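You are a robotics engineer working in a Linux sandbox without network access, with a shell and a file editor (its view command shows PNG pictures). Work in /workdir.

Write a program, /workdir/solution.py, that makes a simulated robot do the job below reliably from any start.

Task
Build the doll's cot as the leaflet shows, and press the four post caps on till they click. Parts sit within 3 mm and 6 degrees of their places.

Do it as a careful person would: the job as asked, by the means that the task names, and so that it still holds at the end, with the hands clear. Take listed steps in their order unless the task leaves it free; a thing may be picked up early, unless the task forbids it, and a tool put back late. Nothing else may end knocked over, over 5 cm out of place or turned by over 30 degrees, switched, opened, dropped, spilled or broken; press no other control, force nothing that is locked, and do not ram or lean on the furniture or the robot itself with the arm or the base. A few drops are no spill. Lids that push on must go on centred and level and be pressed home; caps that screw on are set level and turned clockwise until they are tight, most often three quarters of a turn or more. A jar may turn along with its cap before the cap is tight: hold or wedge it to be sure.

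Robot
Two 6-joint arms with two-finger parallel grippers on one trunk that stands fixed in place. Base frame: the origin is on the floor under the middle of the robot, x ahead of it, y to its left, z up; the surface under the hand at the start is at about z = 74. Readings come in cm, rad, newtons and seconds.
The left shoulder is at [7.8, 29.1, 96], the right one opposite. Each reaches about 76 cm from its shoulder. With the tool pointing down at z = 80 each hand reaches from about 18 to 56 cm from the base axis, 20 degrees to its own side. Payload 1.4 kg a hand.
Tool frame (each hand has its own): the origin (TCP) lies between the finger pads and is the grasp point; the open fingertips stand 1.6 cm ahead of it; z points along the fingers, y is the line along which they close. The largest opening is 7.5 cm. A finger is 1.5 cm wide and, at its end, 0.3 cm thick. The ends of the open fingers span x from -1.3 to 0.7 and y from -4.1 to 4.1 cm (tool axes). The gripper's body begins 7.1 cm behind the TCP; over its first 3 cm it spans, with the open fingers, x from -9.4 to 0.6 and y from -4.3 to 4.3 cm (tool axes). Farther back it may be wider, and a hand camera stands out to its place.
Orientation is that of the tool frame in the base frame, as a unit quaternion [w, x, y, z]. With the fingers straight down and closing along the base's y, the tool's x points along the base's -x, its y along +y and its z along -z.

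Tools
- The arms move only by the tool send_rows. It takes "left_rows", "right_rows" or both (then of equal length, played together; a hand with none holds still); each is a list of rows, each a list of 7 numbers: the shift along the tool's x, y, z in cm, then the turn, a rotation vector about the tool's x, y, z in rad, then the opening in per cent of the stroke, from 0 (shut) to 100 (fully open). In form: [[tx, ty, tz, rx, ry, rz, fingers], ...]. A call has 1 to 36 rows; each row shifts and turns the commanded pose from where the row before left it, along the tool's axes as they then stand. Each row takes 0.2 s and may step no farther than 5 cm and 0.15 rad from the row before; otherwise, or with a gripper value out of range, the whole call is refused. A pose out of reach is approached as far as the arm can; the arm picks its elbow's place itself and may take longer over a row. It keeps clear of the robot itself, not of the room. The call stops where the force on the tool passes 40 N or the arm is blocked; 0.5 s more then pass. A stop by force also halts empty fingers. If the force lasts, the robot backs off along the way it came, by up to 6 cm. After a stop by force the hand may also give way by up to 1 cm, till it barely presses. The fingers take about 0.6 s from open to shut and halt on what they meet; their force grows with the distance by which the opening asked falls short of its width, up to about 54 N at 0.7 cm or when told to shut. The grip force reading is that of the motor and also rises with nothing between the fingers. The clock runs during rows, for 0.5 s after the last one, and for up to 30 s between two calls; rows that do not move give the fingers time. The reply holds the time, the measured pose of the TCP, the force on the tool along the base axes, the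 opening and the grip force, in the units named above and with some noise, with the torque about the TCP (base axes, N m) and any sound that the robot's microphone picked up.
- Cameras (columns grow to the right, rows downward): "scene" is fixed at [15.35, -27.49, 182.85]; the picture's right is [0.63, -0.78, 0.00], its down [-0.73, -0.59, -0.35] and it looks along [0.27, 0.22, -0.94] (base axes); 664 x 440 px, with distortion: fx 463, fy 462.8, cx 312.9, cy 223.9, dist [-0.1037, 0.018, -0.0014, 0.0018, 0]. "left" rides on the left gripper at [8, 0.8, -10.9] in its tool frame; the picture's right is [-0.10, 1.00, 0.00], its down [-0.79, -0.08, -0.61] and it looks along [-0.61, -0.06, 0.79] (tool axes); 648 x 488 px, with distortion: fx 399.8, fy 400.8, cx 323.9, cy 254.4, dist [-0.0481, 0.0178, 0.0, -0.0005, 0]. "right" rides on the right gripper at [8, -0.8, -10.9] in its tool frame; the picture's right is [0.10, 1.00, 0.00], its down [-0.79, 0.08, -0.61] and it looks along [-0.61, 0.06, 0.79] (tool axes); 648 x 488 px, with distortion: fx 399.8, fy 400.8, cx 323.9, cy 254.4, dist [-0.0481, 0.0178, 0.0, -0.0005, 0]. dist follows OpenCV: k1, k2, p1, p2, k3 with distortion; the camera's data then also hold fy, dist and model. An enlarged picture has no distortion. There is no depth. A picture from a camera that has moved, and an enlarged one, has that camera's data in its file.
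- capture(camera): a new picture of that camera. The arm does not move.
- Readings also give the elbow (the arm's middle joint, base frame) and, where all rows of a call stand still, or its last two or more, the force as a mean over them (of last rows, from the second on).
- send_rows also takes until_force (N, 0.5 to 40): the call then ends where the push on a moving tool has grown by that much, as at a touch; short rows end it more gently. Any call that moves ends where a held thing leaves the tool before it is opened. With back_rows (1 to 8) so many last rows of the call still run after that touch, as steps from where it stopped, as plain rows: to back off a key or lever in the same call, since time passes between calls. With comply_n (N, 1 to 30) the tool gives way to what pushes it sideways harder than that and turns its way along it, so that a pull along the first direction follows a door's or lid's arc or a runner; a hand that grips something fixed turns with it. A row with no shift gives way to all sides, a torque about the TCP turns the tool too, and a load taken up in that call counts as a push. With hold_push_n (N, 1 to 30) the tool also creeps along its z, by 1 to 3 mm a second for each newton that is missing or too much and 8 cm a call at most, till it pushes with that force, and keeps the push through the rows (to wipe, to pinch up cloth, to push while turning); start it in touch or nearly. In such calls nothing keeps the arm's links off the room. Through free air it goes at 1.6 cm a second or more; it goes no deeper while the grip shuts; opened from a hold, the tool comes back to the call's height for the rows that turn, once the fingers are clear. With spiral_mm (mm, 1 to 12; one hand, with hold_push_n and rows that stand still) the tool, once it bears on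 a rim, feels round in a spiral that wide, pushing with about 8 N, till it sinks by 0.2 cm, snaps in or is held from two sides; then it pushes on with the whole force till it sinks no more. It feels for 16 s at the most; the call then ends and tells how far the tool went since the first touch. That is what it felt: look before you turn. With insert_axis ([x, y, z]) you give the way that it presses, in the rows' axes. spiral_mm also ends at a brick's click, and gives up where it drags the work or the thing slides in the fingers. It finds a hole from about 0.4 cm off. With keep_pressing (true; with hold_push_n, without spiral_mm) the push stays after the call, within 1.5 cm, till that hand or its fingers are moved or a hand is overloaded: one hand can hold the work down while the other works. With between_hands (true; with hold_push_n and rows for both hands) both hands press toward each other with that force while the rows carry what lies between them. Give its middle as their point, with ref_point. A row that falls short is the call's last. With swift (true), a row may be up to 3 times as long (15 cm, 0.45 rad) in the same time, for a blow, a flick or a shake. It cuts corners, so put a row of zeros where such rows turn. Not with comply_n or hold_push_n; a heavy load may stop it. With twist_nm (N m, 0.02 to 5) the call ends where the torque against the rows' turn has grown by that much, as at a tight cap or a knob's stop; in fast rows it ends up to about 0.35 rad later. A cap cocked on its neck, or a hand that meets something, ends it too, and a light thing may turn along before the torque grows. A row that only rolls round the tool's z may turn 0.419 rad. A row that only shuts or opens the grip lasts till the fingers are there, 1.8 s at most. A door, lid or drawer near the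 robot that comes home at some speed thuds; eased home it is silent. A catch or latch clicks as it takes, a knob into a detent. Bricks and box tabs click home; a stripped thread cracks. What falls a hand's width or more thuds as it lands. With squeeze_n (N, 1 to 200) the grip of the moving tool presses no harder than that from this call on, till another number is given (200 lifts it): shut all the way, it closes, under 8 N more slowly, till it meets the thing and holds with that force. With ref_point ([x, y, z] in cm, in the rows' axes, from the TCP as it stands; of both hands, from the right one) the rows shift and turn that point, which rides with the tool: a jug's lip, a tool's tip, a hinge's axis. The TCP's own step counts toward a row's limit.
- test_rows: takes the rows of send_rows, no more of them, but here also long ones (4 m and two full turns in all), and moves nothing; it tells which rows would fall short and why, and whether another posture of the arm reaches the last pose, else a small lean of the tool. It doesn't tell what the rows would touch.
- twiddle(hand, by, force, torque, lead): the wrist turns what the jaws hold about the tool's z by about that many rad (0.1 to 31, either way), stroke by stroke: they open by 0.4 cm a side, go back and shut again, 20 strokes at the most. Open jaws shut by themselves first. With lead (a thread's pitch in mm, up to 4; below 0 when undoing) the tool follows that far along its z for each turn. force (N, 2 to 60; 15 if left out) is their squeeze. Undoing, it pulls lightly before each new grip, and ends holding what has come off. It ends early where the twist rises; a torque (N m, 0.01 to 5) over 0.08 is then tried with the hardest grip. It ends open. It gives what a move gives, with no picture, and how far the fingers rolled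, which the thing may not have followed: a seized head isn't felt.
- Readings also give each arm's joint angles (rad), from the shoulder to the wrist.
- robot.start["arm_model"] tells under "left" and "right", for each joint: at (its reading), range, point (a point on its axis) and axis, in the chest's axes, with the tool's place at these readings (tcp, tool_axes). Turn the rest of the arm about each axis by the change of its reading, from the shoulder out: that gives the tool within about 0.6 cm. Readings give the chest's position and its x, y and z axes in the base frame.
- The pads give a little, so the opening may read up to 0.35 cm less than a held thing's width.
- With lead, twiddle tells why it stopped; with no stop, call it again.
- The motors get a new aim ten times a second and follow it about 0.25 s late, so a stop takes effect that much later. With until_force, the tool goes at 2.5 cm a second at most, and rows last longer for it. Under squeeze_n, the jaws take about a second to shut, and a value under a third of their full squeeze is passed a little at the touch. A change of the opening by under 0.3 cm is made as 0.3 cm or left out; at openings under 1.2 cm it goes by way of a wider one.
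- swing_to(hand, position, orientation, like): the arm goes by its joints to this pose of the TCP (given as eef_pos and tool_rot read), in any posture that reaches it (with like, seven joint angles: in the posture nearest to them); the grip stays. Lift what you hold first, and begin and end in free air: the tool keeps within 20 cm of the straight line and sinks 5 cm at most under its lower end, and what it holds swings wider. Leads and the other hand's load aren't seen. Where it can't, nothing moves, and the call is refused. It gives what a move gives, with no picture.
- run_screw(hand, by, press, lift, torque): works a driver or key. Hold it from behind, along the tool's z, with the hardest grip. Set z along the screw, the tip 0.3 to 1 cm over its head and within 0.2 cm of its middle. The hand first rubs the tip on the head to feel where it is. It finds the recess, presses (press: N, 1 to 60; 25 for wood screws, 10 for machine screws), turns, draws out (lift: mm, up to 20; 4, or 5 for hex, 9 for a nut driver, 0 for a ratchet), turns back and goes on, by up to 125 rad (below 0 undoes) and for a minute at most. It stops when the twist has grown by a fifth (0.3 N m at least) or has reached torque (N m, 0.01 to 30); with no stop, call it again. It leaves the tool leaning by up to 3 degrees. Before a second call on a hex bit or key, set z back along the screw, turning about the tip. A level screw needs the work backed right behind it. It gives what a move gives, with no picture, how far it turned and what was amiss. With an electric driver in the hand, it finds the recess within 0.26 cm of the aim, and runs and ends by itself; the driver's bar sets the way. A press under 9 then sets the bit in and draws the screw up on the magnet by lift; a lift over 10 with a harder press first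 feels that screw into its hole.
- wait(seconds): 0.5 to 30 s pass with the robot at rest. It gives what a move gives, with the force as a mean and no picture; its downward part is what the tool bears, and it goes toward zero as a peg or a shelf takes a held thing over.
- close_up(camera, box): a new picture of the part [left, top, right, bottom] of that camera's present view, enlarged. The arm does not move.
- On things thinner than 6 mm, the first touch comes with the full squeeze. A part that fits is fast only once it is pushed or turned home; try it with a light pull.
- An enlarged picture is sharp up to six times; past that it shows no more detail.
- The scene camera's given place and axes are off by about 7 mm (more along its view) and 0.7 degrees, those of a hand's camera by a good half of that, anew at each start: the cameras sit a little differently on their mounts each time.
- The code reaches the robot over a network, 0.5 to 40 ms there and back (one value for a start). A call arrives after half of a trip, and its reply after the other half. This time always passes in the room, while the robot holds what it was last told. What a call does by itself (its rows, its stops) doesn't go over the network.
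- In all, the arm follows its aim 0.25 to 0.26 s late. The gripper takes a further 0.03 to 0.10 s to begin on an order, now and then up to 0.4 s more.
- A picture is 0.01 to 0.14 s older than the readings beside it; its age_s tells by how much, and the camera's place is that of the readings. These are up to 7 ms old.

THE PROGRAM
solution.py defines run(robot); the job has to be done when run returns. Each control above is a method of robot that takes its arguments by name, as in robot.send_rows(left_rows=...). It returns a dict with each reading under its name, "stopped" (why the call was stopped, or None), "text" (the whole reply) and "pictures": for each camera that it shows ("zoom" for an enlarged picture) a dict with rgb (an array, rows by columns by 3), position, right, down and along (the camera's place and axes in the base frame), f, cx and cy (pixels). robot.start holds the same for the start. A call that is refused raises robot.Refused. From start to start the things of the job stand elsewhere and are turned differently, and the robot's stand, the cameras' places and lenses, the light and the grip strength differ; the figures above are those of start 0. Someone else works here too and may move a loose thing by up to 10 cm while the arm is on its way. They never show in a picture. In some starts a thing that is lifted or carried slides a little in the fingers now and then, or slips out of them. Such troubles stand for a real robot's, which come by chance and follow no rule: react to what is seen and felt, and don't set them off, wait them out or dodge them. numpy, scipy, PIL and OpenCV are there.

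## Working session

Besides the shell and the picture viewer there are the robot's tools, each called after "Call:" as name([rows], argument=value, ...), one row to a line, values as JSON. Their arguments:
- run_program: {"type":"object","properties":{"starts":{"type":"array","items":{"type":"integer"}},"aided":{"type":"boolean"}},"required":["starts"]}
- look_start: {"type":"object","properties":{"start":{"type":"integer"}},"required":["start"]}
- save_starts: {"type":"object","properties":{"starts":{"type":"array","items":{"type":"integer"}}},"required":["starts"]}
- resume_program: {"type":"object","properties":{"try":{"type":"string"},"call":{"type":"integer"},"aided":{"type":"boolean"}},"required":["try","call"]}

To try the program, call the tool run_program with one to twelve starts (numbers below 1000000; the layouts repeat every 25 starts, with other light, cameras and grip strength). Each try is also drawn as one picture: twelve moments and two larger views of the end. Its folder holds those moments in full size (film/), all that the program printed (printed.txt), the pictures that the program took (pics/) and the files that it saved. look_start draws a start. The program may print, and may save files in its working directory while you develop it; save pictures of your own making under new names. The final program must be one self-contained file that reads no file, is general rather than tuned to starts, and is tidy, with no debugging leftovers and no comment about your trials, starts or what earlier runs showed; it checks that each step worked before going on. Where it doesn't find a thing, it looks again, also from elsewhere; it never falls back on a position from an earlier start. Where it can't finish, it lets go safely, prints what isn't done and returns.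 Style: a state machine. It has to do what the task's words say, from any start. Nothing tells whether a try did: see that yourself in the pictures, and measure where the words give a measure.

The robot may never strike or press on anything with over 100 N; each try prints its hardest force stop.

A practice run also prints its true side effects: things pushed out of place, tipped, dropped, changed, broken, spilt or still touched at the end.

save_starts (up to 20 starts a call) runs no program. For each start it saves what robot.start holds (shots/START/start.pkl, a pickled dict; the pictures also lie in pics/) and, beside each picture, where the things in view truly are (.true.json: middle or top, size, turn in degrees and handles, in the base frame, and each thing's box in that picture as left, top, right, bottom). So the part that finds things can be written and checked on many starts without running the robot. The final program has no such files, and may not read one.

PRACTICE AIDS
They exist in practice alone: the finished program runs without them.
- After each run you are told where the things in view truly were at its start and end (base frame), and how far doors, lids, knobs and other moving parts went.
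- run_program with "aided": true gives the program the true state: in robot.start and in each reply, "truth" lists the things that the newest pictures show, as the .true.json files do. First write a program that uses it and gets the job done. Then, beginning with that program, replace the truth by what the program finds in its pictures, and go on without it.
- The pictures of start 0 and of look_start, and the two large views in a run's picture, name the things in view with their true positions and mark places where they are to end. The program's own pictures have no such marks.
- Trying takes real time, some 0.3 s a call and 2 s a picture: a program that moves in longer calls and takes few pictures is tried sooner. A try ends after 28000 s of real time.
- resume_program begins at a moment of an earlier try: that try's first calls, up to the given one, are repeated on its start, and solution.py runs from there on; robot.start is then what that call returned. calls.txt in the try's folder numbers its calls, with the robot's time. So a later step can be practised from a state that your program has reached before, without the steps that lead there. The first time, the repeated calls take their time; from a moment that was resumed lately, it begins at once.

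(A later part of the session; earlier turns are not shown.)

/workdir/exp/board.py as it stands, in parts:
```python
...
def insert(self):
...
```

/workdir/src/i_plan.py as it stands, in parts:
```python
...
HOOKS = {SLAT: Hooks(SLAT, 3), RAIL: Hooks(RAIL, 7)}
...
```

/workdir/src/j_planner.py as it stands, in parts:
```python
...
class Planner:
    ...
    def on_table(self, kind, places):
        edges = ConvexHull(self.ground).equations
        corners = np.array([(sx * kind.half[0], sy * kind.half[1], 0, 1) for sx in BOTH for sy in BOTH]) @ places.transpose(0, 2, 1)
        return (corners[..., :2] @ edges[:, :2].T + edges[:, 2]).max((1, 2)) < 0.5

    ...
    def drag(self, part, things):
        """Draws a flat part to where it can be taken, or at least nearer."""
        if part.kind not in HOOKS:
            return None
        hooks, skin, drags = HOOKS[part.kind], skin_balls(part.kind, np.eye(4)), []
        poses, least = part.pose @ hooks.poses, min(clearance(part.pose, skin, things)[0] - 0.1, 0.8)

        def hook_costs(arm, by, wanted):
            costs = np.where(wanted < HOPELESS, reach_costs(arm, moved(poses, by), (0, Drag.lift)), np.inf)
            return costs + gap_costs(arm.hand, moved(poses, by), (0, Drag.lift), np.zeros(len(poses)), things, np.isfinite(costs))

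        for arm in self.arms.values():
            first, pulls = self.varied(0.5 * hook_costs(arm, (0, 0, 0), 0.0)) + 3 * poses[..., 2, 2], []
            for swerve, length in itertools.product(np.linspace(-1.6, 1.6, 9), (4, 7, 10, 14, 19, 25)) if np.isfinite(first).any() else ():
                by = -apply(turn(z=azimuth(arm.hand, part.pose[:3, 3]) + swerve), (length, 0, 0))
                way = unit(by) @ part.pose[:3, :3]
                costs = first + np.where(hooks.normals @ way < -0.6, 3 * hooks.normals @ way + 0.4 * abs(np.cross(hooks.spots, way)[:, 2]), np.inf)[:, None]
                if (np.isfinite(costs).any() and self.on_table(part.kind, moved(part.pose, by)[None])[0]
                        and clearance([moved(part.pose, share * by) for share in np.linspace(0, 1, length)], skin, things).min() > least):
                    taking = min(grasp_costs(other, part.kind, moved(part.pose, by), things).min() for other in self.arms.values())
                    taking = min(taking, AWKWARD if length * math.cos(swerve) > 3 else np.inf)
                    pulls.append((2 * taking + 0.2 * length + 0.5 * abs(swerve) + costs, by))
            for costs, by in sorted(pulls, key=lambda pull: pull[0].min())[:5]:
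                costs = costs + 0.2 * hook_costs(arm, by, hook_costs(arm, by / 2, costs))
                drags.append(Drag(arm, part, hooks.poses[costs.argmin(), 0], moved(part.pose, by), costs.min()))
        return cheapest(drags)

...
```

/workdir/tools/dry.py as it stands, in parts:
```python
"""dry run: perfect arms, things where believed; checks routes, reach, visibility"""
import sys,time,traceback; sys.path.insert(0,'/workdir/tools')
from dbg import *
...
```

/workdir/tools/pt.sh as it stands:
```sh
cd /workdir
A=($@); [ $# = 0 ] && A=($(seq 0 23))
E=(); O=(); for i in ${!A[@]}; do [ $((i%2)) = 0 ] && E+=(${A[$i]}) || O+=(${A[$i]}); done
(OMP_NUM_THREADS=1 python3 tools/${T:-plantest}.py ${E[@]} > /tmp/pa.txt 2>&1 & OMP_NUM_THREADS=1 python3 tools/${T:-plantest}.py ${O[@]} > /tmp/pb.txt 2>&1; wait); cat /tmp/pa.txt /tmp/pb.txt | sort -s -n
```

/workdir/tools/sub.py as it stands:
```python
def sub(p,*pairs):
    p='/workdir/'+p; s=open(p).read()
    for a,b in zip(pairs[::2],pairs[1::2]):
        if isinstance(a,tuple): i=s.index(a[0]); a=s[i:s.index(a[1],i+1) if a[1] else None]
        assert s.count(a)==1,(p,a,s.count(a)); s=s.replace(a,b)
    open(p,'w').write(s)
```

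View /workdir/view/top.png

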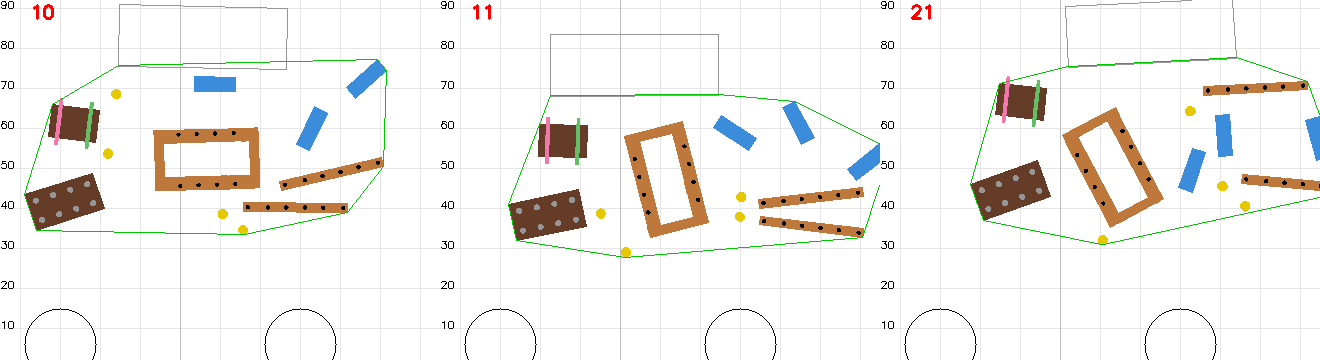

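```bash
cd /workdir; python3 - <<'E'
import sys; sys.path.insert(0,'/workdir/tools')
from sub import sub
sub('src/j_planner.py','.max((1, 2)) < 0.5','.max((1, 2)) < (1.6 if kind in HOOKS else 0.5)','np.linspace(-1.6, 1.6, 9), (4,','np.linspace(-1.6, 1.6, 13), (4,')
E
T=dry bash tools/pt.sh | cut -c1-330
```

```text
0: drag:slat set_:rame <gap dip 0.1> <gap dip -0.4> t t <gap dip -0.0> t hand:oard d d e e e <held spindle enter 30> <placed spindle 15> e e e e e <frame carry 62> l l p p p p {The cot is built.} [3883, 556] 30s
1: drag:slat set_:rame <gap dip -0.0> t t <gap dip -0.0> t d d e e e <frame enter 98> <held spindle enter 27> <placed spindle 5> e e e e e <frame carry 81> l l p <frame carry 93> <frame enter 97> p p p {The cot is built.} [3505, 545] 21s
2: set_:rail set_: cap set_:rame <gap dip -0.0> t t <gap dip -0.0> t hand:oard d d <frame carry 99> e e e e e e e <held spindle enter 30> <placed spindle 14> e <frame carry 74> <frame enter 72> l l p <frame carry 77> <frame enter 74> p p p {The cot is built.} [3934, 597] 26s
3: set_:slat set_: cap set_:rame <gap dip -0.0> t t <gap dip -0.0> t hand:oard d <frame dip 92> d e e e e e e e e l l <frame carry 86> <frame enter 82> p <frame carry 77> <frame enter 75> p p p {The cot is built.} [4019, 631] 28s
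4: drag:slat set_:slat <gap dip -0.0> t t <gap dip -0.0> t d hand:oard d e e e e e e e e <frame carry 78> <frame enter 96> l l p p p p {The cot is built.} [3667, 555] 17s
5: drag:slat <gap dip -0.0> t <reach dip -0.1> t <gap dip -0.0> t <frame dip 98> d d e e e e <frame carry 88> <frame enter 82> e e e e <frame carry 74> l l p p p p {The cot is built.} [3448, 522] 11s
6: set_:slat set_:rame <gap grip 0.1> set_: cap <gap set_down -0.1> <gap set_down -0.6> <gap set_down 0.0> <gap dip -0.0> t t <gap dip -0.0> t d d e e e e e e e <frame carry 99> <held spindle enter 31> <placed spindle 14> e <frame carry 68> l l p p p p {The cot is built.} [3697, 572] 25s
7: set_:rame <gap dip -0.0> t t <gap dip -0.0> t d <frame dip 87> d e e e <frame enter 98> <held spindle enter 25> <placed spindle 4> e e e e e <frame carry 70> <frame enter 95> l l p p p p {The cot is built.} [3494, 534] 18s
8: set_: cap <gap dip -0.0> t t <gap dip -0.0> t d hand:oard d e e e e e e e e <frame carry 70> <frame enter 95> l l p p p p {The cot is built.} [3644, 547] 18s
9: set_:rame <gap dip -0.0> t t <gap dip -0.0> t <frame dip 96> d d e e e e e e e e <frame carry 66> <frame carry 99> l l p p <frame carry 77> <frame enter 74> p p {The cot is built.} [3432, 531] 16s
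10: drag:slat set_: cap set_:rame drag:slat <gap drag -0.1> set_:slat <gap dip -0.0> t t <gap dip -0.0> t <frame dip 96> d d e e e e e e e e <frame carry 62> <frame carry 99> <frame enter 97> l l p p p p {The cot is built.} [3787, 591] 30s
11: set_:rame <gap dip -0.0> t t <gap dip -0.0> t hand:oard d d e e e e e e e e <frame carry 79> l l p p p p {The cot is built.} [3625, 543] 25s
12: set_:slat set_: cap set_:rame <gap dip -0.0> t t <gap dip -0.0> t hand:oard d d <frame carry 97> <frame enter 91> e e e e e e e e <frame carry 58> <frame carry 98> <frame enter 97> l l p p p p {The cot is built.} [3720, 576] 25s
13: drag:slat set_:slat set_:rame <gap dip -0.0> t t <gap dip -0.0> t d d e e e e e e e e <frame carry 83> l l p p p p {The cot is built.} [3873, 561] 21s
14: set_:rame <gap dip -0.0> t t <gap dip -0.0> t <frame dip 89> <frame dip 84> d d e e e e e e e e <frame carry 71> <frame enter 95> l l p p p <frame carry 94> <frame enter 94> p {The cot is built.} [3527, 534] 16s
15: set_:rame <gap dip -0.0> t t <gap dip -0.0> t <frame dip 89> <frame dip 84> d d e e e e e e e e <frame carry 71> <frame enter 95> l l p p p p {The cot is built.} [3525, 535] 18s
16: set_: cap set_:rame <gap dip -0.0> t t <gap dip -0.0> t d d e e e e e e e <held spindle enter 30> <placed spindle 14> e <frame carry 85> <frame enter 98> l l p p p p {The cot is built.} [3577, 552] 18s
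17: <gap dip -0.0> t t <gap dip -0.0> t d d e e e e e e e e l l <frame carry 77> <frame enter 76> p p p p {The cot is built.} [3326, 511] 11s
18: drag:slat set_:slat set_:rail set_: cap set_:rame <gap dip -0.0> t t <gap dip -0.0> t d hand:oard d e e e e e e e e <frame carry 69> <frame carry 98> <frame enter 97> l l <frame carry 77> <frame enter 75> p p p p {The cot is built.} [4516, 658] 48s
19: <gap dip -0.0> t t <gap dip -0.0> t d d e e e e e e e e <frame carry 80> l l <frame carry 94> <frame enter 98> p p p p {The cot is built.} [3323, 520] 12s
20: set_:slat set_:rame <gap dip -0.0> t t <gap dip -0.0> t d d e e e e e e e <frame carry 89> <frame enter 82> <held spindle enter 25> <placed spindle 4> e <frame carry 98> <frame enter 97> l l <frame carry 86> <frame enter 82> p <frame carry 77> <frame enter 76> p p p {The cot is built.} [3646, 552] 23s
21: drag:rail set_:rame <gap dip -0.0> t t drag:rail <gap dip -0.0> t hand:oard d d e e e e e e e <held spindle enter 31> <placed spindle 14> e <frame carry 79> <frame carry 99> <frame enter 96> l l p p p p {The cot is built.} [3856, 564] 28s
22: set_:slat <gap dip -0.0> t t <gap dip -0.0> t <frame dip 92> d d e e e e e e e e <frame carry 93> l l p p p p {The cot is built.} [3419, 533] 17s
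23: set_: cap set_:rame <gap dip -0.0> t t <gap dip -0.0> t hand:oard d d e e e e e e e <held spindle enter 30> <placed spindle 14> e <frame carry 74> <frame enter 70> l l p <frame carry 89> <frame enter 81> p p p {The cot is built.} [3879, 578] 49s
```

```bash
cd /workdir && wc -l src/*.py tools/*.py && cat tools/devwrap.py && cat tools/build.py
```

```text
   171 src/a_geom.py
    79 src/b_solid.py
   203 src/c_parts.py
   239 src/d_pic.py
   126 src/e_calib.py
   172 src/f_arm.py
   300 src/g_sight.py
    83 src/h_route.py
   197 src/i_plan.py
   302 src/j_planner.py
    87 src/l_moves.py
   559 src/m_job.py
    20 tools/batch.py
    32 tools/brief.py
    11 tools/build.py
    13 tools/chk.py
    64 tools/dbg.py
   137 tools/devwrap.py
    72 tools/dry.py
    32 tools/expbase.py
    26 tools/framefit.py
    21 tools/lay.py
     7 tools/mklay.py
    15 tools/mont.py
    50 tools/paramfit.py
    31 tools/plantest.py
     6 tools/sub.py
    25 tools/topview.py
  3080 total


# ================================================================ development wrapper
import pickle, time, io, base64, traceback, sys
np.set_printoptions(precision=3, suppress=True, linewidth=200)
LOG = open("log.txt", "w")
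CALLS = [0]
PICS = [0]
T0 = time.process_time()


def dbg(*a):
    print(f"[{CALLS[0]} p{PICS[0]} {time.process_time() - T0:.0f}s]", *a, file=LOG, flush=True)


class Spy:
    def __init__(s, robot):
        s.robot, s.start, s.Refused, s.truth, s.trace = robot, robot.start, robot.Refused, {}, []

    def __getattr__(s, name):
        def f(**k):
            CALLS[0] += 1
            r = getattr(s.robot, name)(**k)
            if r.get("pictures"):
                PICS[0] += 1
                s.last_truth = r.get("truth")
            if r.get("stopped"):
                dbg("STOPPED", r["stopped"])
            t = r.get("text", "")
            if r.get("heard"):
                dbg("HEARD", r["heard"])
            if "sound" in t or "short" in t or "click" in t or "thud" in t:
                dbg("TEXT", [l for l in t.split("\n") if any(w in l for w in ("sound", "short", "click", "thud"))])
            return r
        return f


class Pk(pickle.Pickler):
    def persistent_id(s, o):
        if isinstance(o, Spy):
            return "ROBOT"
        if isinstance(o, Picture) and not s.pictures:
            return "NONE"
        if o is NO_FORCE:
            return "NO_FORCE"
        if isinstance(o, Slot):
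            return SLOTS.index(o)
        if isinstance(o, (Kind, type)):
            for k, v in globals().items():
                if v is o and k not in ("Rotation", "ConvexHull", "ROBOT"):
                    return k


def dump(job, name, state, pictures=False):
    with open(name, "wb") as f:
        p = Pk(f); p.pictures = pictures; p.dump((job, state, CALLS[0]))


def undump(data, robot):
    u = pickle.Unpickler(io.BytesIO(data))
    u.persistent_load = lambda k: robot if k == "ROBOT" else None if k == "NONE" else SLOTS[k] if isinstance(k, int) else globals()[k]
    return u.load()


_look = Sight.look
VIEWS = []
def look(self, arm):
    v = _look(self, arm)
    VIEWS.append(dict(pic=PICS[0], call=CALLS[0], hand=v.hand, q=v.q, opening=v.opening, grey=v.picture.grey, x=self.calibration.x.copy(), P=self.calibration.P.copy(), gripped=self.calibration.gripped, readings={k: v for k, v in self.link.readings.items() if k not in ('pictures', 'truth')}, poses=[None if t.root.place is None else t.pose for t in self.kit], truth=self.link.robot.last_truth))
    v.number = PICS[0]
    return v
Sight.look = look

_sf = Sight.sight_frame
def sight_frame(self, view, wide=False):
    f = _sf(self, view, wide)
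    dbg("frame in", view.number, view.hand, f and f"{f.count} {f.share:.2f} {f.colour:.2f} {f.support:.2f} x={norm(f.x):.1f}", self.calibration.x[56:59])
    return f
Sight.sight_frame = sight_frame

def truth_error(sight, part):
    """estimated minus true centre of the part, in the frame's axes"""
    th = sight.link.robot.last_truth or []
    F = [t for t in th if t["name"] == "cot frame"]
    if not F:
        return None
    yaw = math.radians(F[0]["yaw"]); own = yaw_of(sight.frame.pose)
    T = flat(*F[0]["centre"][:2], 74, own + wrap(yaw - own, math.pi))
    mine = apply(inv(sight.frame.pose) @ part.pose, (0, 0, part.kind.height / 2))
    best = min(th, key=lambda t: norm(apply(inv(T), t["centre"]) - mine) + 9 * (t is F[0]))
    return (mine - apply(inv(T), best["centre"])).round(2), best["tilt"]


def fs(f):
    return f and f"n={f.count} {f.share:.2f} {f.colour:.2f} {f.support:.2f} x={norm(f.x):.1f}"
_sh = Sight.sight_held
def sight_held(self, view, part):
    f = _sh(self, view, part)
    dbg("  held in", view.number, fs(f), self.calibration.x[59:], "ERR", truth_error(self, part))
    return f
Sight.sight_held = sight_held
_sl = Sight.sight_loose
def sight_loose(self, view, root):
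    f = _sl(self, view, root)
    dbg("  loose", root.kind.name, view.number, fs(f))
    return f
Sight.sight_loose = sight_loose


def run(robot):
    spy = Spy(robot)
    if RESUME:
        job, state, CALLS[0] = undump(base64.b64decode(RESUME), spy)
        state = getattr(job, state)
    else:
        job = Job(spy)
        state = job.survey
    try:
        while state:
            p = getattr(job, "errand", None)
            dbg("==", state.__name__, *([p.arm.hand, p.thing.kind.name, p.thing.pose[:2, 3].round(), "to", p.target[:3, 3].round(1), f"pitch {math.acos(min(1, -p.grasp[2, 2])):.2f} at", p.grasp[:3, 3].round(1), f"cost {p.cost:.1f}"] if p and state.__name__ in ("approach", "hand_over", "carry") else []))
            dump(job, f"state_{CALLS[0]:04d}_{state.__name__}.pk", state.__name__)
            if STOP(job, state):
                break
            state = job.step(state) if hasattr(job, "step") else state()
    except Exception:
        dbg(traceback.format_exc())
        print("EXC", traceback.format_exc()[-300:])
    dump(job, "state_end.pk", state and state.__name__)
    pickle.dump(VIEWS, open("views.pk", "wb"))
    dbg("end")
    END(job)


RESUME = None
STOP = lambda job, state: False
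END = lambda job: None
"""build.py [final] | [extra.py ...] [resume=path]"""
import sys,glob,base64
s=''.join(open(f).read() for f in sorted(glob.glob('/workdir/src/*.py')))
a=sys.argv[1:]
if a!=['final']:
    s+=open('/workdir/tools/devwrap.py').read()
    for x in a:
        if x.startswith('resume='): s+=f"\nRESUME={base64.b64encode(open(x[7:],'rb').read())!r}\n"
        else: s+='\n'+open(x).read()
open('/workdir/solution.py','w').write(s)
compile(s,'solution.py','exec')
```

```bash
cd /workdir && cat src/m_job.py
```

```text
# ---------------------------------------------------------------- the job

SURVEY = {"left": (-0.9, -0.6, -0.3, 0.0, 0.3), "right": (0.9, 0.55, 0.2, -0.1, -0.4, -0.7)}  # headings
CALIBRATION_VIEWS = 4
MOST_SETBACKS, MOST_ERRANDS = 9, 70  # for one part, and in all
FRAME_WEIGHT, DRAG_PUSH = 4.0, 2.5
PECKS = [(0, 0), (0, 0), (0.1, 0.05), (-0.1, -0.05), (0.05, -0.1), (-0.05, 0.1), (0.2, 0.1), (-0.2, -0.1), (0.1, -0.2), (-0.1, 0.2)]


class Dip:
    """How a part goes in between two guides: cocked, with its near corner first and that one set `inset` clear of its guide's end.

    Then the near corner is drawn home and the far one swayed down: `sway` has the near corner's depth and shift,
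    and the part's roll and yaw about it.
    """

    def __init__(self, half, inset, sway):
        self.half, self.inset, self.roll = half, inset, sway[0][2]
        self.sway = np.vstack([np.linspace(a, b, 4, endpoint=False) for a, b in zip(sway, sway[1:])])

    def corners(self, grasp):
        return np.array([(0, s * self.half, 0) for s in BOTH]) * (1 if grasp[1, 0] < 0 else -1)

    def cocked(self, grasp, x, y, roll, yaw=0.0):
        near = self.corners(grasp)[0]
        inward = -np.sign(near[1])
        return shift(*near + (x, inward * y, 0)) @ turn(x=inward * roll) @ turn(z=yaw) @ shift(*-near)


DIPS = dict.fromkeys(BOARDS, Dip(5.75, 0.1, [(-0.5, -0.3, 0.05, 0), (-0.6, -0.3, 0.045, 0.03), (-0.65, -0.3, 0.04, 0),
                                             (-0.7, -0.3, 0.035, -0.03), (-0.75, -0.2, 0.03, 0)]))
DIPS[SLAT] = Dip(5.2, 0.3, [(-0.55, 0.0, 0.12, 0), (-0.65, -0.35, 0.11, 0), (-0.7, -0.35, 0.06, 0), (-0.75, -0.25, 0.045, 0.03),
                            (-0.75, -0.2, 0.03, -0.03), (-0.8, -0.1, 0.0, 0)])


class Job:
    """The state machine: each state does one step and returns the next state."""

    def __init__(self, robot):
        self.link, self.calibration = Link(robot), Calibration()
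        self.arms = {hand: Arm(self.link, self.calibration, hand) for hand in SIDE}
        self.sight = Sight(self.link, self.calibration)
        self.mover, self.planner, self.frame = Mover(self.arms, self.sight), Planner(self.arms, self.sight), self.sight.frame
        self.errand, self.errands, self.searches, self.views = None, 0, 0, []
        self.askew, self.watched, self.surveyed = np.eye(4), False, False
        self.loose_caps, self.silent_caps = [], 0

    def step(self, state):
        try:
            return state()
        except Trouble as trouble:
            print(f"Setback: {trouble}.")
            dbg("TROUBLE", trouble)
            self.planner.setbacks += 1
            return self.give_up if self.planner.setbacks > MOST_SETBACKS else self.recover

    @property
    def held(self):
        return next((thing for thing in self.sight.kit if isinstance(thing.parent, Arm)), None)

    # ---- finding the kit

    def survey(self):
        """Each hand looks over its side of the table."""
        for arm in self.arms.values():
            arm.find_aim()
            self.mover.rest(arm)
        self.views = []
        for hand, arm in self.arms.items():
            own = []
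            for i, heading in enumerate(SURVEY[hand]):
                heading += 0.1 * self.planner.setbacks * (-1) ** self.planner.setbacks
                self.mover.go(arm, fan_pose(hand, heading, *((26, 105, 0.3) if i % 2 else (20, 100, 0.0))))
                own.append(self.sight.look(arm))
            self.mover.rest(arm)
            self.sight.learn_mount(own)
            self.views += own
        if not self.sight.take_stock(self.views):
            raise Trouble("the frame is not in sight")
        return self.calibrate

    def calibrate(self):
        """Each hand looks at the frame from several sides, which tells how the hand truly lies."""
        for hand, arm in self.arms.items():
            poses = self.mover.free_viewpoints(arm, apply(self.frame.pose, (0, 0, 6)), 12.0 if not self.sight.missing() else OVERHEAD)
            postures, taken = arm.solve(poses), [view.q for view in self.views if view.hand == hand]
            for _ in range(CALIBRATION_VIEWS):
                novelty = np.linalg.norm((postures[:, None] - taken) * [1, 1, 1, 1, 1, 0.5], axis=2).min(1)
                self.mover.go(arm, poses[novelty.argmax()])
                taken.append(arm.q)
                self.views.append(self.sight.look(arm))
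                self.sight.sight_frame(self.views[-1], wide=True)
            self.mover.rest(arm)
        self.sight.take_stock(self.views)
        self.views, self.surveyed, self.planner.setbacks = [], True, 0
        return self.choose

    def search(self):
        """Looks over the table again, each time from other places, till nothing is missing."""
        self.searches += 1
        middle = np.array([45, -12, TABLE]) if self.frame.place is None else self.frame.pose[:3, 3]
        spots = [middle + (x, y, 0) for x, y in ((0, 0), (14, 0), (-14, 0), (8, 22), (-10, 22), (12, -24), (-12, -24), (0, -42))]
        for spot in spots:
            arm = self.arms["left" if spot[1] > (-1) ** self.searches * 12 else "right"]
            self.mover.rest(self.mover.other(arm))
            poses = self.mover.free_viewpoints(arm, spot)
            self.mover.travel(arm, poses[self.planner.dice.integers(len(poses))])
            view = self.sight.look(arm)
            if self.sight.sight_frame(view, wide=True) or self.frame.place is not None:
                for thing in self.sight.missing():
                    self.sight.find(thing, [view])
            if not self.sight.missing():
                break
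        return self.choose

    # ---- choosing and fetching

    def choose(self):
        if self.loose_caps:
            return self.press_cap
        if not self.planner.open_steps():
            return self.finish
        if self.frame.place is None or self.sight.missing() and self.searches < 2:
            return self.search
        self.errands += 1
        if self.errands > MOST_ERRANDS:
            return self.give_up
        self.errand, self.askew, self.watched = self.planner.next_errand(self.held), np.eye(4), False
        if self.errand is None:
            self.searches = min(self.searches, 1)
            raise Trouble("there is no way to go on")
        return self.onward() if self.held else self.approach

    def onward(self):
        return self.hand_over if self.errand.sequel else self.carry if self.errand.slot else self.set_down

    def sighted(self, arm, thing, wide=True):
        """Looks for a thing, and at the frame if it is in view."""
        view, was = self.sight.look(arm), thing.root.place
        if thing.root is self.frame:
            return self.sight.sight_frame(view, wide=True)
        self.sight.sight_frame(view)
        fit = self.sight.sight_loose(view, thing.root, wide)
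        if not fit:
            thing.root.place = was
        return fit

    def seek(self, arm, thing, near):
        """Looks for a thing from above, from up to three places; and once more at it if it turns up elsewhere."""
        for _ in range(2):
            was, others = thing.pose, [other for other in self.planner.standing() if other.root is not thing.root]
            for lookout in self.mover.lookouts(arm, apply(was, (0, 0, min(thing.kind.height / 2, 6))), near, others):
                self.mover.travel(arm, lookout)
                if self.sighted(arm, thing):
                    break
            else:
                self.lose(thing.root)
            if not differs(was, thing.pose, 2.5, 0.4):
                return
            near = thing.pose @ inv(was) @ near

    def approach(self):
        """Goes to the thing and looks at it on the way and from close by."""
        errand = self.errand
        arm, thing, was = errand.arm, errand.thing, (errand.thing.pose, self.frame.pose)

        def moved_meanwhile():
            return differs(was[0], thing.pose, 1.5, 0.2) or differs(was[1], self.frame.pose, 1.0, 0.1)

        self.mover.rest(self.mover.other(arm))
        self.mover.rise(arm)
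        arm.set_opening(errand.width + 2 * errand.spare)
        self.seek(arm, thing, thing.pose @ errand.grasp)
        if not moved_meanwhile():
            self.mover.go(arm, lifted(thing.pose @ errand.grasp, errand.lift))
            if not self.sighted(arm, thing, wide=False) and in_view(arm.hand, arm.pose, apply(thing.pose, (0, 0, thing.kind.height / 2))):
                self.seek(arm, thing, arm.pose)
        dbg("change", to_vec(inv(was[0]) @ thing.pose))
        return self.choose if moved_meanwhile() else self.drag if isinstance(errand, Drag) else self.grip

    def descend(self, goal):
        arm, lift = self.errand.arm, self.errand.lift
        if differs(arm.pose, lifted(goal, lift), 2.0, 0.2):
            self.mover.go(arm, lifted(goal, lift))
        arm.glide(lifted(goal, lift - 1.0))
        arm.settle(lifted(goal, lift - 1.0), within=0.25, tries=2)
        arm.glide(lifted(goal, 0.4), speed=0.9)
        dbg("descent", arm.miss(lifted(goal, 0.4), (0, 0, 0), 6))
        if differs(arm.pose, goal, 1.3, 0.15):
            raise Trouble(f"the hand is held up over the {self.errand.thing.kind.name}")

    def shut(self, errand, goal, spread):
        """Shuts the fingers on the thing, and from then on knows it as held."""
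        arm, thing = errand.arm, errand.thing
        arm.settle(goal, within=0.12, tries=3)
        arm.settle(goal, within=0.25, tries=3)
        dbg("grasp miss", arm.miss(goal, (0, 0, 0), 6))
        if differs(arm.pose, goal, 0.42, 0.1):
            raise Trouble(f"the hand is held up at the {thing.kind.name}")
        arm.set_opening(errand.width + 0.3)
        arm.set_opening(0)
        dbg("opening", arm.opening, errand.width)
        if not -0.45 < arm.opening - errand.width < 0.3:
            raise Trouble(f"the fingers missed the {thing.kind.name}")
        thing.place, thing.parent = from_vec(to_vec(inv(arm.pose) @ goal) * [1, 0, 1, 0, 1, 0]) @ inv(errand.grasp), arm
        self.calibration.put_held(thing.place, spread)
        self.planner.filled = {slot: part for slot, part in self.planner.filled.items() if part is not thing}

    def grip(self):
        errand = self.errand
        arm, goal = errand.arm, errand.thing.pose @ errand.grasp
        self.descend(goal)
        self.shut(errand, goal, IN_HAND)
        if errand.thing is self.frame:
            arm.effort = np.array([0, 0, FRAME_WEIGHT]), apply(self.frame.place, (0, 0, 5))
        arm.glide(lifted(arm.pose, errand.lift), free=False)
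        self.draw_out(arm, 0.3)
        return self.onward()

    def draw_out(self, arm, gap):
        """Lifts a hand till it and its load are clear of what they were in."""
        for _ in range(5):
            if gaps(arm.pose, self.mover.balls(arm), self.sight.known(but=self.mover.load(arm)))[0] < gap:
                arm.glide(lifted(arm.pose, 2.5), free=False)

    def drag(self):
        """Hooks the shut fingers over the far edge of a flat part and draws it along."""
        errand = self.errand
        arm, part, start = errand.arm, errand.thing, errand.thing.pose @ errand.grasp
        self.descend(start)
        arm.effort = np.array([0, 0, -DRAG_PUSH]), FINGERTIPS.mean(0)
        arm.glide(start, free=False)
        touched = arm.pose
        dbg("touch", arm.miss(start, (0, 0, 1.6), 6), arm.reading("ft_force"))
        arm.glide(errand.target @ errand.grasp, speed=0.8, free=False)
        dbg("drawn", arm.miss(errand.target @ errand.grasp, (0, 0, 1.6), 6), arm.reading("ft_force"))
        part.place = moved(part.place, (arm.pose - touched)[:3, 3] * [1, 1, 0])
        arm.relax()
        arm.glide(raised(arm.pose, errand.lift), free=False)
        self.seek(arm, part, arm.pose)
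        dbg("dragged", to_vec(inv(errand.target) @ part.pose))
        return self.choose

    def let_go(self, arm, thing, place, parent=None):
        arm.relax()
        arm.set_opening(arm.opening + 2 * RELEASE + 0.1)
        thing.place, thing.parent = place, parent

    def set_down(self):
        """Lays a part, or stands the frame, on the table."""
        errand = self.errand
        arm, thing = errand.arm, errand.thing
        above = raised(errand.target, errand.lift)
        if thing is self.frame:
            arm.glide(above @ inv(thing.place), speed=1.0, free=False)
        else:
            self.mover.travel(arm, above @ inv(thing.place))
            self.sight.sight_held(self.sight.look(arm), thing)
        arm.glide(raised(errand.target, 0.5) @ inv(thing.place), speed=1.0, free=False)
        arm.effort = NO_FORCE
        arm.glide(raised(errand.target, -0.15) @ inv(thing.place), free=False)
        self.let_go(arm, thing, flat(*thing.pose[:2, 3], TABLE, yaw_of(thing.pose)))
        if thing is self.frame:
            self.calibration.put_frame(thing.place, FRAME_MOVED / 4)
        arm.glide(lifted(arm.pose, errand.lift))
        self.seek(arm, thing, arm.pose)
        dbg("set down", to_vec(inv(errand.target) @ thing.pose))
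        return self.choose

    def hand_over(self):
        """The other hand takes the board over in the air."""
        giver, board, sequel = self.errand.arm, self.errand.thing, self.errand.sequel
        taker = sequel.arm
        self.mover.rest(taker)
        self.mover.travel(giver, self.errand.target @ inv(board.place))
        taker.set_opening(4.0)
        goal = board.pose @ sequel.grasp
        self.mover.go(taker, goal @ shift(z=-BACK_OFF))
        try:
            taker.glide(goal, speed=1.0)
            self.shut(sequel, goal, SLID * 0.6)
            self.errand = sequel
        finally:
            spare = self.mover.other(board.parent)
            spare.set_opening(4.0)
            spare.glide(spare.pose @ shift(z=-BACK_OFF))
        self.mover.rest(giver)
        return self.carry

    # ---- setting a part in

    def aim_at(self, height):
        """The tool's pose that has the held part so high above its place."""
        return raised(self.frame.pose @ self.errand.target @ self.askew, height) @ inv(self.errand.thing.place)

    def height(self, point=(0, 0, 0)):
        """How high a point of the held part's foot is above its place."""
        return apply(inv(self.frame.pose @ self.errand.target) @ self.errand.thing.pose, point)[..., 2]

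    def carry(self):
        """Looks at the frame, and brings the part over its slot."""
        arm, part, was = self.errand.arm, self.errand.thing, self.frame.pose
        self.mover.rest(self.mover.other(arm))
        self.seek(arm, self.frame, self.aim_at(0))
        if differs(was, self.frame.pose, 1.0, 0.1):
            return self.choose
        if part.kind not in BOARDS:
            self.sight.sight_held(self.sight.look(arm), part)
        if part.kind in DIPS:
            self.cock(0, 0)
        self.mover.go(arm, self.aim_at(self.errand.slot.entries[0] + 1.5))
        self.watched = part.kind in BOARDS
        if self.watched:
            self.mover.watch(self.mover.other(arm), part)
        self.sight_both()
        if differs(was, self.frame.pose, 1.0, 0.1):
            return self.choose
        return self.dip if part.kind in DIPS else self.enter

    def cock(self, x, y):
        way = DIPS[self.errand.thing.kind]
        self.askew = way.cocked(self.errand.grasp, x, way.inset + y, way.roll)

    def sight_both(self):
        """Looks at the frame and the held part; with the other hand too for a board, which stands edgewise to its own camera."""
        arm, part = self.errand.arm, self.errand.thing
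        views = [self.sight.look(eye) for eye in [self.mover.other(arm)] * self.watched + [arm]]
        frame_seen = any([self.sight.sight_frame(view, wide=view is views[0]) for view in views])
        part_seen = any([self.sight.sight_held(view, part) for view in (views[:1] if part.kind in BOARDS else views)])
        if not (frame_seen and part_seen):
            if self.watched:
                raise Trouble(f"the {(part if frame_seen else self.frame).kind.name} is out of sight")
            self.watched = True
            self.mover.watch(self.mover.other(arm), part)
            self.sight_both()

    def foot(self):
        """The point of the tool that is steered, and how much a turn counts."""
        part = self.errand.thing
        return part.place[:3, 3], max(6.0, part.kind.half.max())

    def align(self, height):
        """Brings the held part to rest so high above its place, by sight."""
        arm = self.errand.arm
        for _ in range(3):
            for stop in np.arange(height, self.height() - self.askew[2, 3] - 0.3, 0.5)[::-1]:
                arm.creep(self.aim_at(stop), *self.foot())
            arm.settle(self.aim_at(height), *self.foot(), 0.07)
            before = arm.miss(self.aim_at(height), *self.foot())
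            self.sight_both()
            dbg("miss", before, "seen", arm.miss(self.aim_at(height), *self.foot()))
            if norm(arm.miss(self.aim_at(height), *self.foot())[:2]) < 0.1:
                break

    def touch_down(self, entry):
        self.align(entry + 0.5)
        for stop in (0.3, 0.1, -0.15):
            self.errand.arm.creep(self.aim_at(entry + stop), *self.foot())

    def back_out(self, entry):
        arm = self.errand.arm
        arm.relax()
        arm.glide(raised(arm.pose, entry + 1.2 + self.askew[2, 3] - self.height()), free=False)
        self.calibration.doubt(self.calibration.FRAME, FRAME_NUDGED)
        self.sight_both()

    def enter(self):
        """Lowers the part onto its opening; where it does not sink in, lifts it and tries close by."""
        arm, part, entry = self.errand.arm, self.errand.thing, self.errand.slot.entries[0]
        self.link.heard = ""
        for x, y in PECKS:
            self.askew = shift(x, y)
            self.touch_down(entry)
            arm.glide(raised(arm.pose, -0.5), free=False)
            arm.press((0, 0, -4), self.foot()[0])
            dbg("  press", self.height() - entry)
            if self.height() < entry - 0.45:
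                return self.seat
            self.back_out(entry)
        raise Trouble(f"the {part.kind.name} does not go in")

    def dip(self):
        """Dips the near end of a slat or board into its guide, then sways the far end down into the guide opposite."""
        arm, part, (top, entry) = self.errand.arm, self.errand.thing, self.errand.slot.entries
        way = DIPS[part.kind]
        corners = way.corners(self.errand.grasp)
        if part.kind in BOARDS:
            self.align(top + 0.6)
        for x, y in PECKS:
            self.cock(x, y)
            self.touch_down(entry)
            arm.press((0, 0, -2.5), apply(part.place, corners[0]))
            dbg("  press", self.height(corners) - entry)
            if self.height(corners[0]) < entry - 0.38:
                path = []
                for depth, *sway in way.sway:
                    self.askew = way.cocked(self.errand.grasp, x, *sway)
                    path.append(self.aim_at(entry + depth))
                arm.follow(arm.solve(np.array(path)), still=1, free=False)
                arm.press((0, 0, -2), apply(part.place, corners[1]))
                dbg("  swayed", self.height(corners) - entry)
            arm.relax()
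            self.calibration.doubt(self.calibration.FRAME, FRAME_NUDGED)
            self.sight_both()
            depths = self.height(corners) - entry
            dbg("  corners", depths)
            if depths.max() < -0.3:
                return self.seat
            if part.kind in BOARDS and abs(depths).min() < 0.3:
                self.learn_touch(corners[abs(depths).argmin()])
            self.back_out(entry)
        raise Trouble(f"the {part.kind.name} does not go in")

    def learn_touch(self, corner):
        """A corner of the board rests on a post, which tells its height better than a picture does."""
        calibration, arm = self.calibration, self.errand.arm
        calibration.learn_touch(lambda x: apply(calibration.tool(arm.hand, arm.q, x) @ calibration.held(x), corner)[2] - TABLE - POST_TOP, 0.05)
        self.errand.thing.place, self.frame.place = calibration.held(), calibration.frame()

    def seat(self):
        """Pushes the part home, a cap till it clicks, and lets go."""
        errand = self.errand
        arm, part = errand.arm, errand.thing
        self.askew = np.eye(4)
        arm.glide(self.aim_at(0), speed=0.8, free=False)
        dbg("  down", self.height())
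        for _ in range(6 if part.kind is CAP else 3):
            arm.press((0, 0, -4.5), self.foot()[0])
            dbg("  home", self.height(), arm.reading("ft_force"), self.link.heard)
            if self.clicked() if part.kind is CAP else self.height() < 0.1:
                break
        if part.kind is not CAP and self.height() > 0.4:
            raise Trouble(f"the {part.kind.name} sticks")
        self.let_go(arm, part, errand.target, self.frame)
        self.planner.filled[errand.slot] = part
        if part.kind is CAP and not self.clicked():
            self.loose_caps.append(errand)
        arm.glide(raised(arm.pose, 3.0))
        return self.go_on if part.kind is CAP and self.clicked() else self.check

    def go_on(self):
        self.planner.setbacks = 0
        return self.choose

    def clicked(self):
        return "snap" in self.link.heard or "click" in self.link.heard

    def press_cap(self):
        """Presses on a cap that has not clicked yet, with the tips of the shut fingers."""
        self.errand = errand = self.loose_caps[0]
        arm, top = errand.arm, apply(errand.thing.pose, (0, 0, CAP.height))
        goal = errand.thing.pose @ errand.grasp
        tips = apply(goal, FINGERTIPS)
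        goal = moved(goal, top - np.r_[tips.mean(0)[:2], tips[:, 2].min()])
        self.mover.rest(self.mover.other(arm))
        self.mover.travel(arm, raised(goal, errand.lift))
        arm.set_opening(0)
        self.descend(goal)
        arm.settle(raised(goal, 0.1), FINGERTIPS.mean(0))
        self.link.heard = ""
        for _ in range(7):
            if not self.clicked():
                arm.press((0, 0, -4.5), FINGERTIPS.mean(0))
                dbg("  tip", arm.miss(goal, FINGERTIPS.mean(0), 6), arm.reading("ft_force"))
        arm.relax()
        arm.glide(raised(arm.pose, errand.lift))
        self.silent_caps += not self.clicked()
        self.loose_caps.remove(errand)
        return self.choose

    def looks_at(self, part):
        """Views of a part in the frame: from where a hand is, then from above."""
        arm = self.errand.arm
        yield self.sight.look(self.mover.other(arm) if self.watched else arm)
        self.mover.rest(self.mover.other(arm))
        for lookout in self.mover.lookouts(arm, apply(part.pose, (0, 0, part.kind.height / 2)), arm.pose):
            self.mover.travel(arm, lookout)
            yield self.sight.look(arm)

    def check(self):
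        """Looks whether the part sits in its place. If two views show it askew, or show that it is not there, the slot is open again."""
        errand, part = self.errand, self.errand.thing
        self.calibration.doubt(self.calibration.FRAME, FRAME_NUDGED)
        askew, empty = [], 0
        for view in self.looks_at(part):
            if self.sight.sight_frame(view):
                fit, other = (self.sight.fit_placed(view, part, free) for free in (False, True))
                dbg("placed", fit.count, round(fit.share, 2), fit.x, truth_error(self.sight, part), round(fit.colour, 2), "other", other.hits, fit.hits, other.x)
                proud = other.good(25, 0.6, 0.0) and other.hits > 1.25 * fit.hits and (other.pose - part.pose)[2, 3] > 0.2
                if proud or fit.good(25, 0.6, 0.0) and fit.x[2] > 0.3:
                    askew.append(other.pose)
                elif fit.good(25, 0.55, 0.0):
                    break
                empty += fit.count >= 25 and max(fit.colour, other.colour) < 0.25
            if len(askew) == 2 or empty == 3:
                del self.planner.filled[errand.slot]
                self.loose_caps = [loose for loose in self.loose_caps if loose is not errand]
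                if len(askew) < 2:
                    self.lose(part)
                part.place = inv(self.frame.pose) @ askew[-1]
                raise Trouble(f"the {part.kind.name} sits askew")
        return self.go_on

    # ---- setbacks and the end

    def lose(self, thing):
        thing.place, thing.parent, self.searches = None, None, 0
        raise Trouble(f"the {thing.kind.name} is gone")

    def recover(self):
        """Takes stock of what the hands still hold, and draws them back."""
        if self.errand:
            self.errand.arm.failures.append(self.errand.arm.q)
        for arm in self.arms.values():
            thing = next(iter(self.mover.load(arm)), None)
            if thing and arm.opening < GRASPS[thing.kind].widths[0] - 0.35:
                dbg("LOST", thing.kind.name, thing.pose[:3, 3])
                thing.place, thing.parent, self.searches, thing = None, None, 0, None
            if thing is self.frame:
                self.errand.target = flat(*thing.pose[:2, 3], TABLE, yaw_of(thing.pose))
                return self.set_down
            arm.relax()
            if not thing and arm.grip == 0:
                arm.set_opening(arm.opening + 1.2)
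            self.draw_out(arm, 1.0)
        return self.choose if self.surveyed else self.survey

    def park(self):
        for arm in self.arms.values():
            self.mover.rest(arm)

    def finish(self):
        self.park()
        print("The cot is built." if not self.silent_caps else f"Not done: {self.silent_caps} of the caps did not click.")

    def lay_down(self):
        self.errand = self.held and self.planner.relay(self.held)
        if self.errand:
            self.set_down()

    def give_up(self):
        """Lays down what is held, draws the hands back and says what is left to do."""
        for action in (self.lay_down, self.park):
            try:
                action()
            except Trouble as trouble:
                print(f"Setback: {trouble}.")
        left = [f"{len(self.planner.open_slots(step))} {' or '.join(kind.name for kind in step[0].kinds)}" for step in self.planner.open_steps()]
        left += [f"the click of {len(self.loose_caps) + self.silent_caps} post cap"] * bool(self.loose_caps or self.silent_caps)
        print("Not done:", ", ".join(left or ["drawing the hands back"]))


def run(robot):
    job = Job(robot)
    state = job.survey
    while state:
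        state = job.step(state)
```

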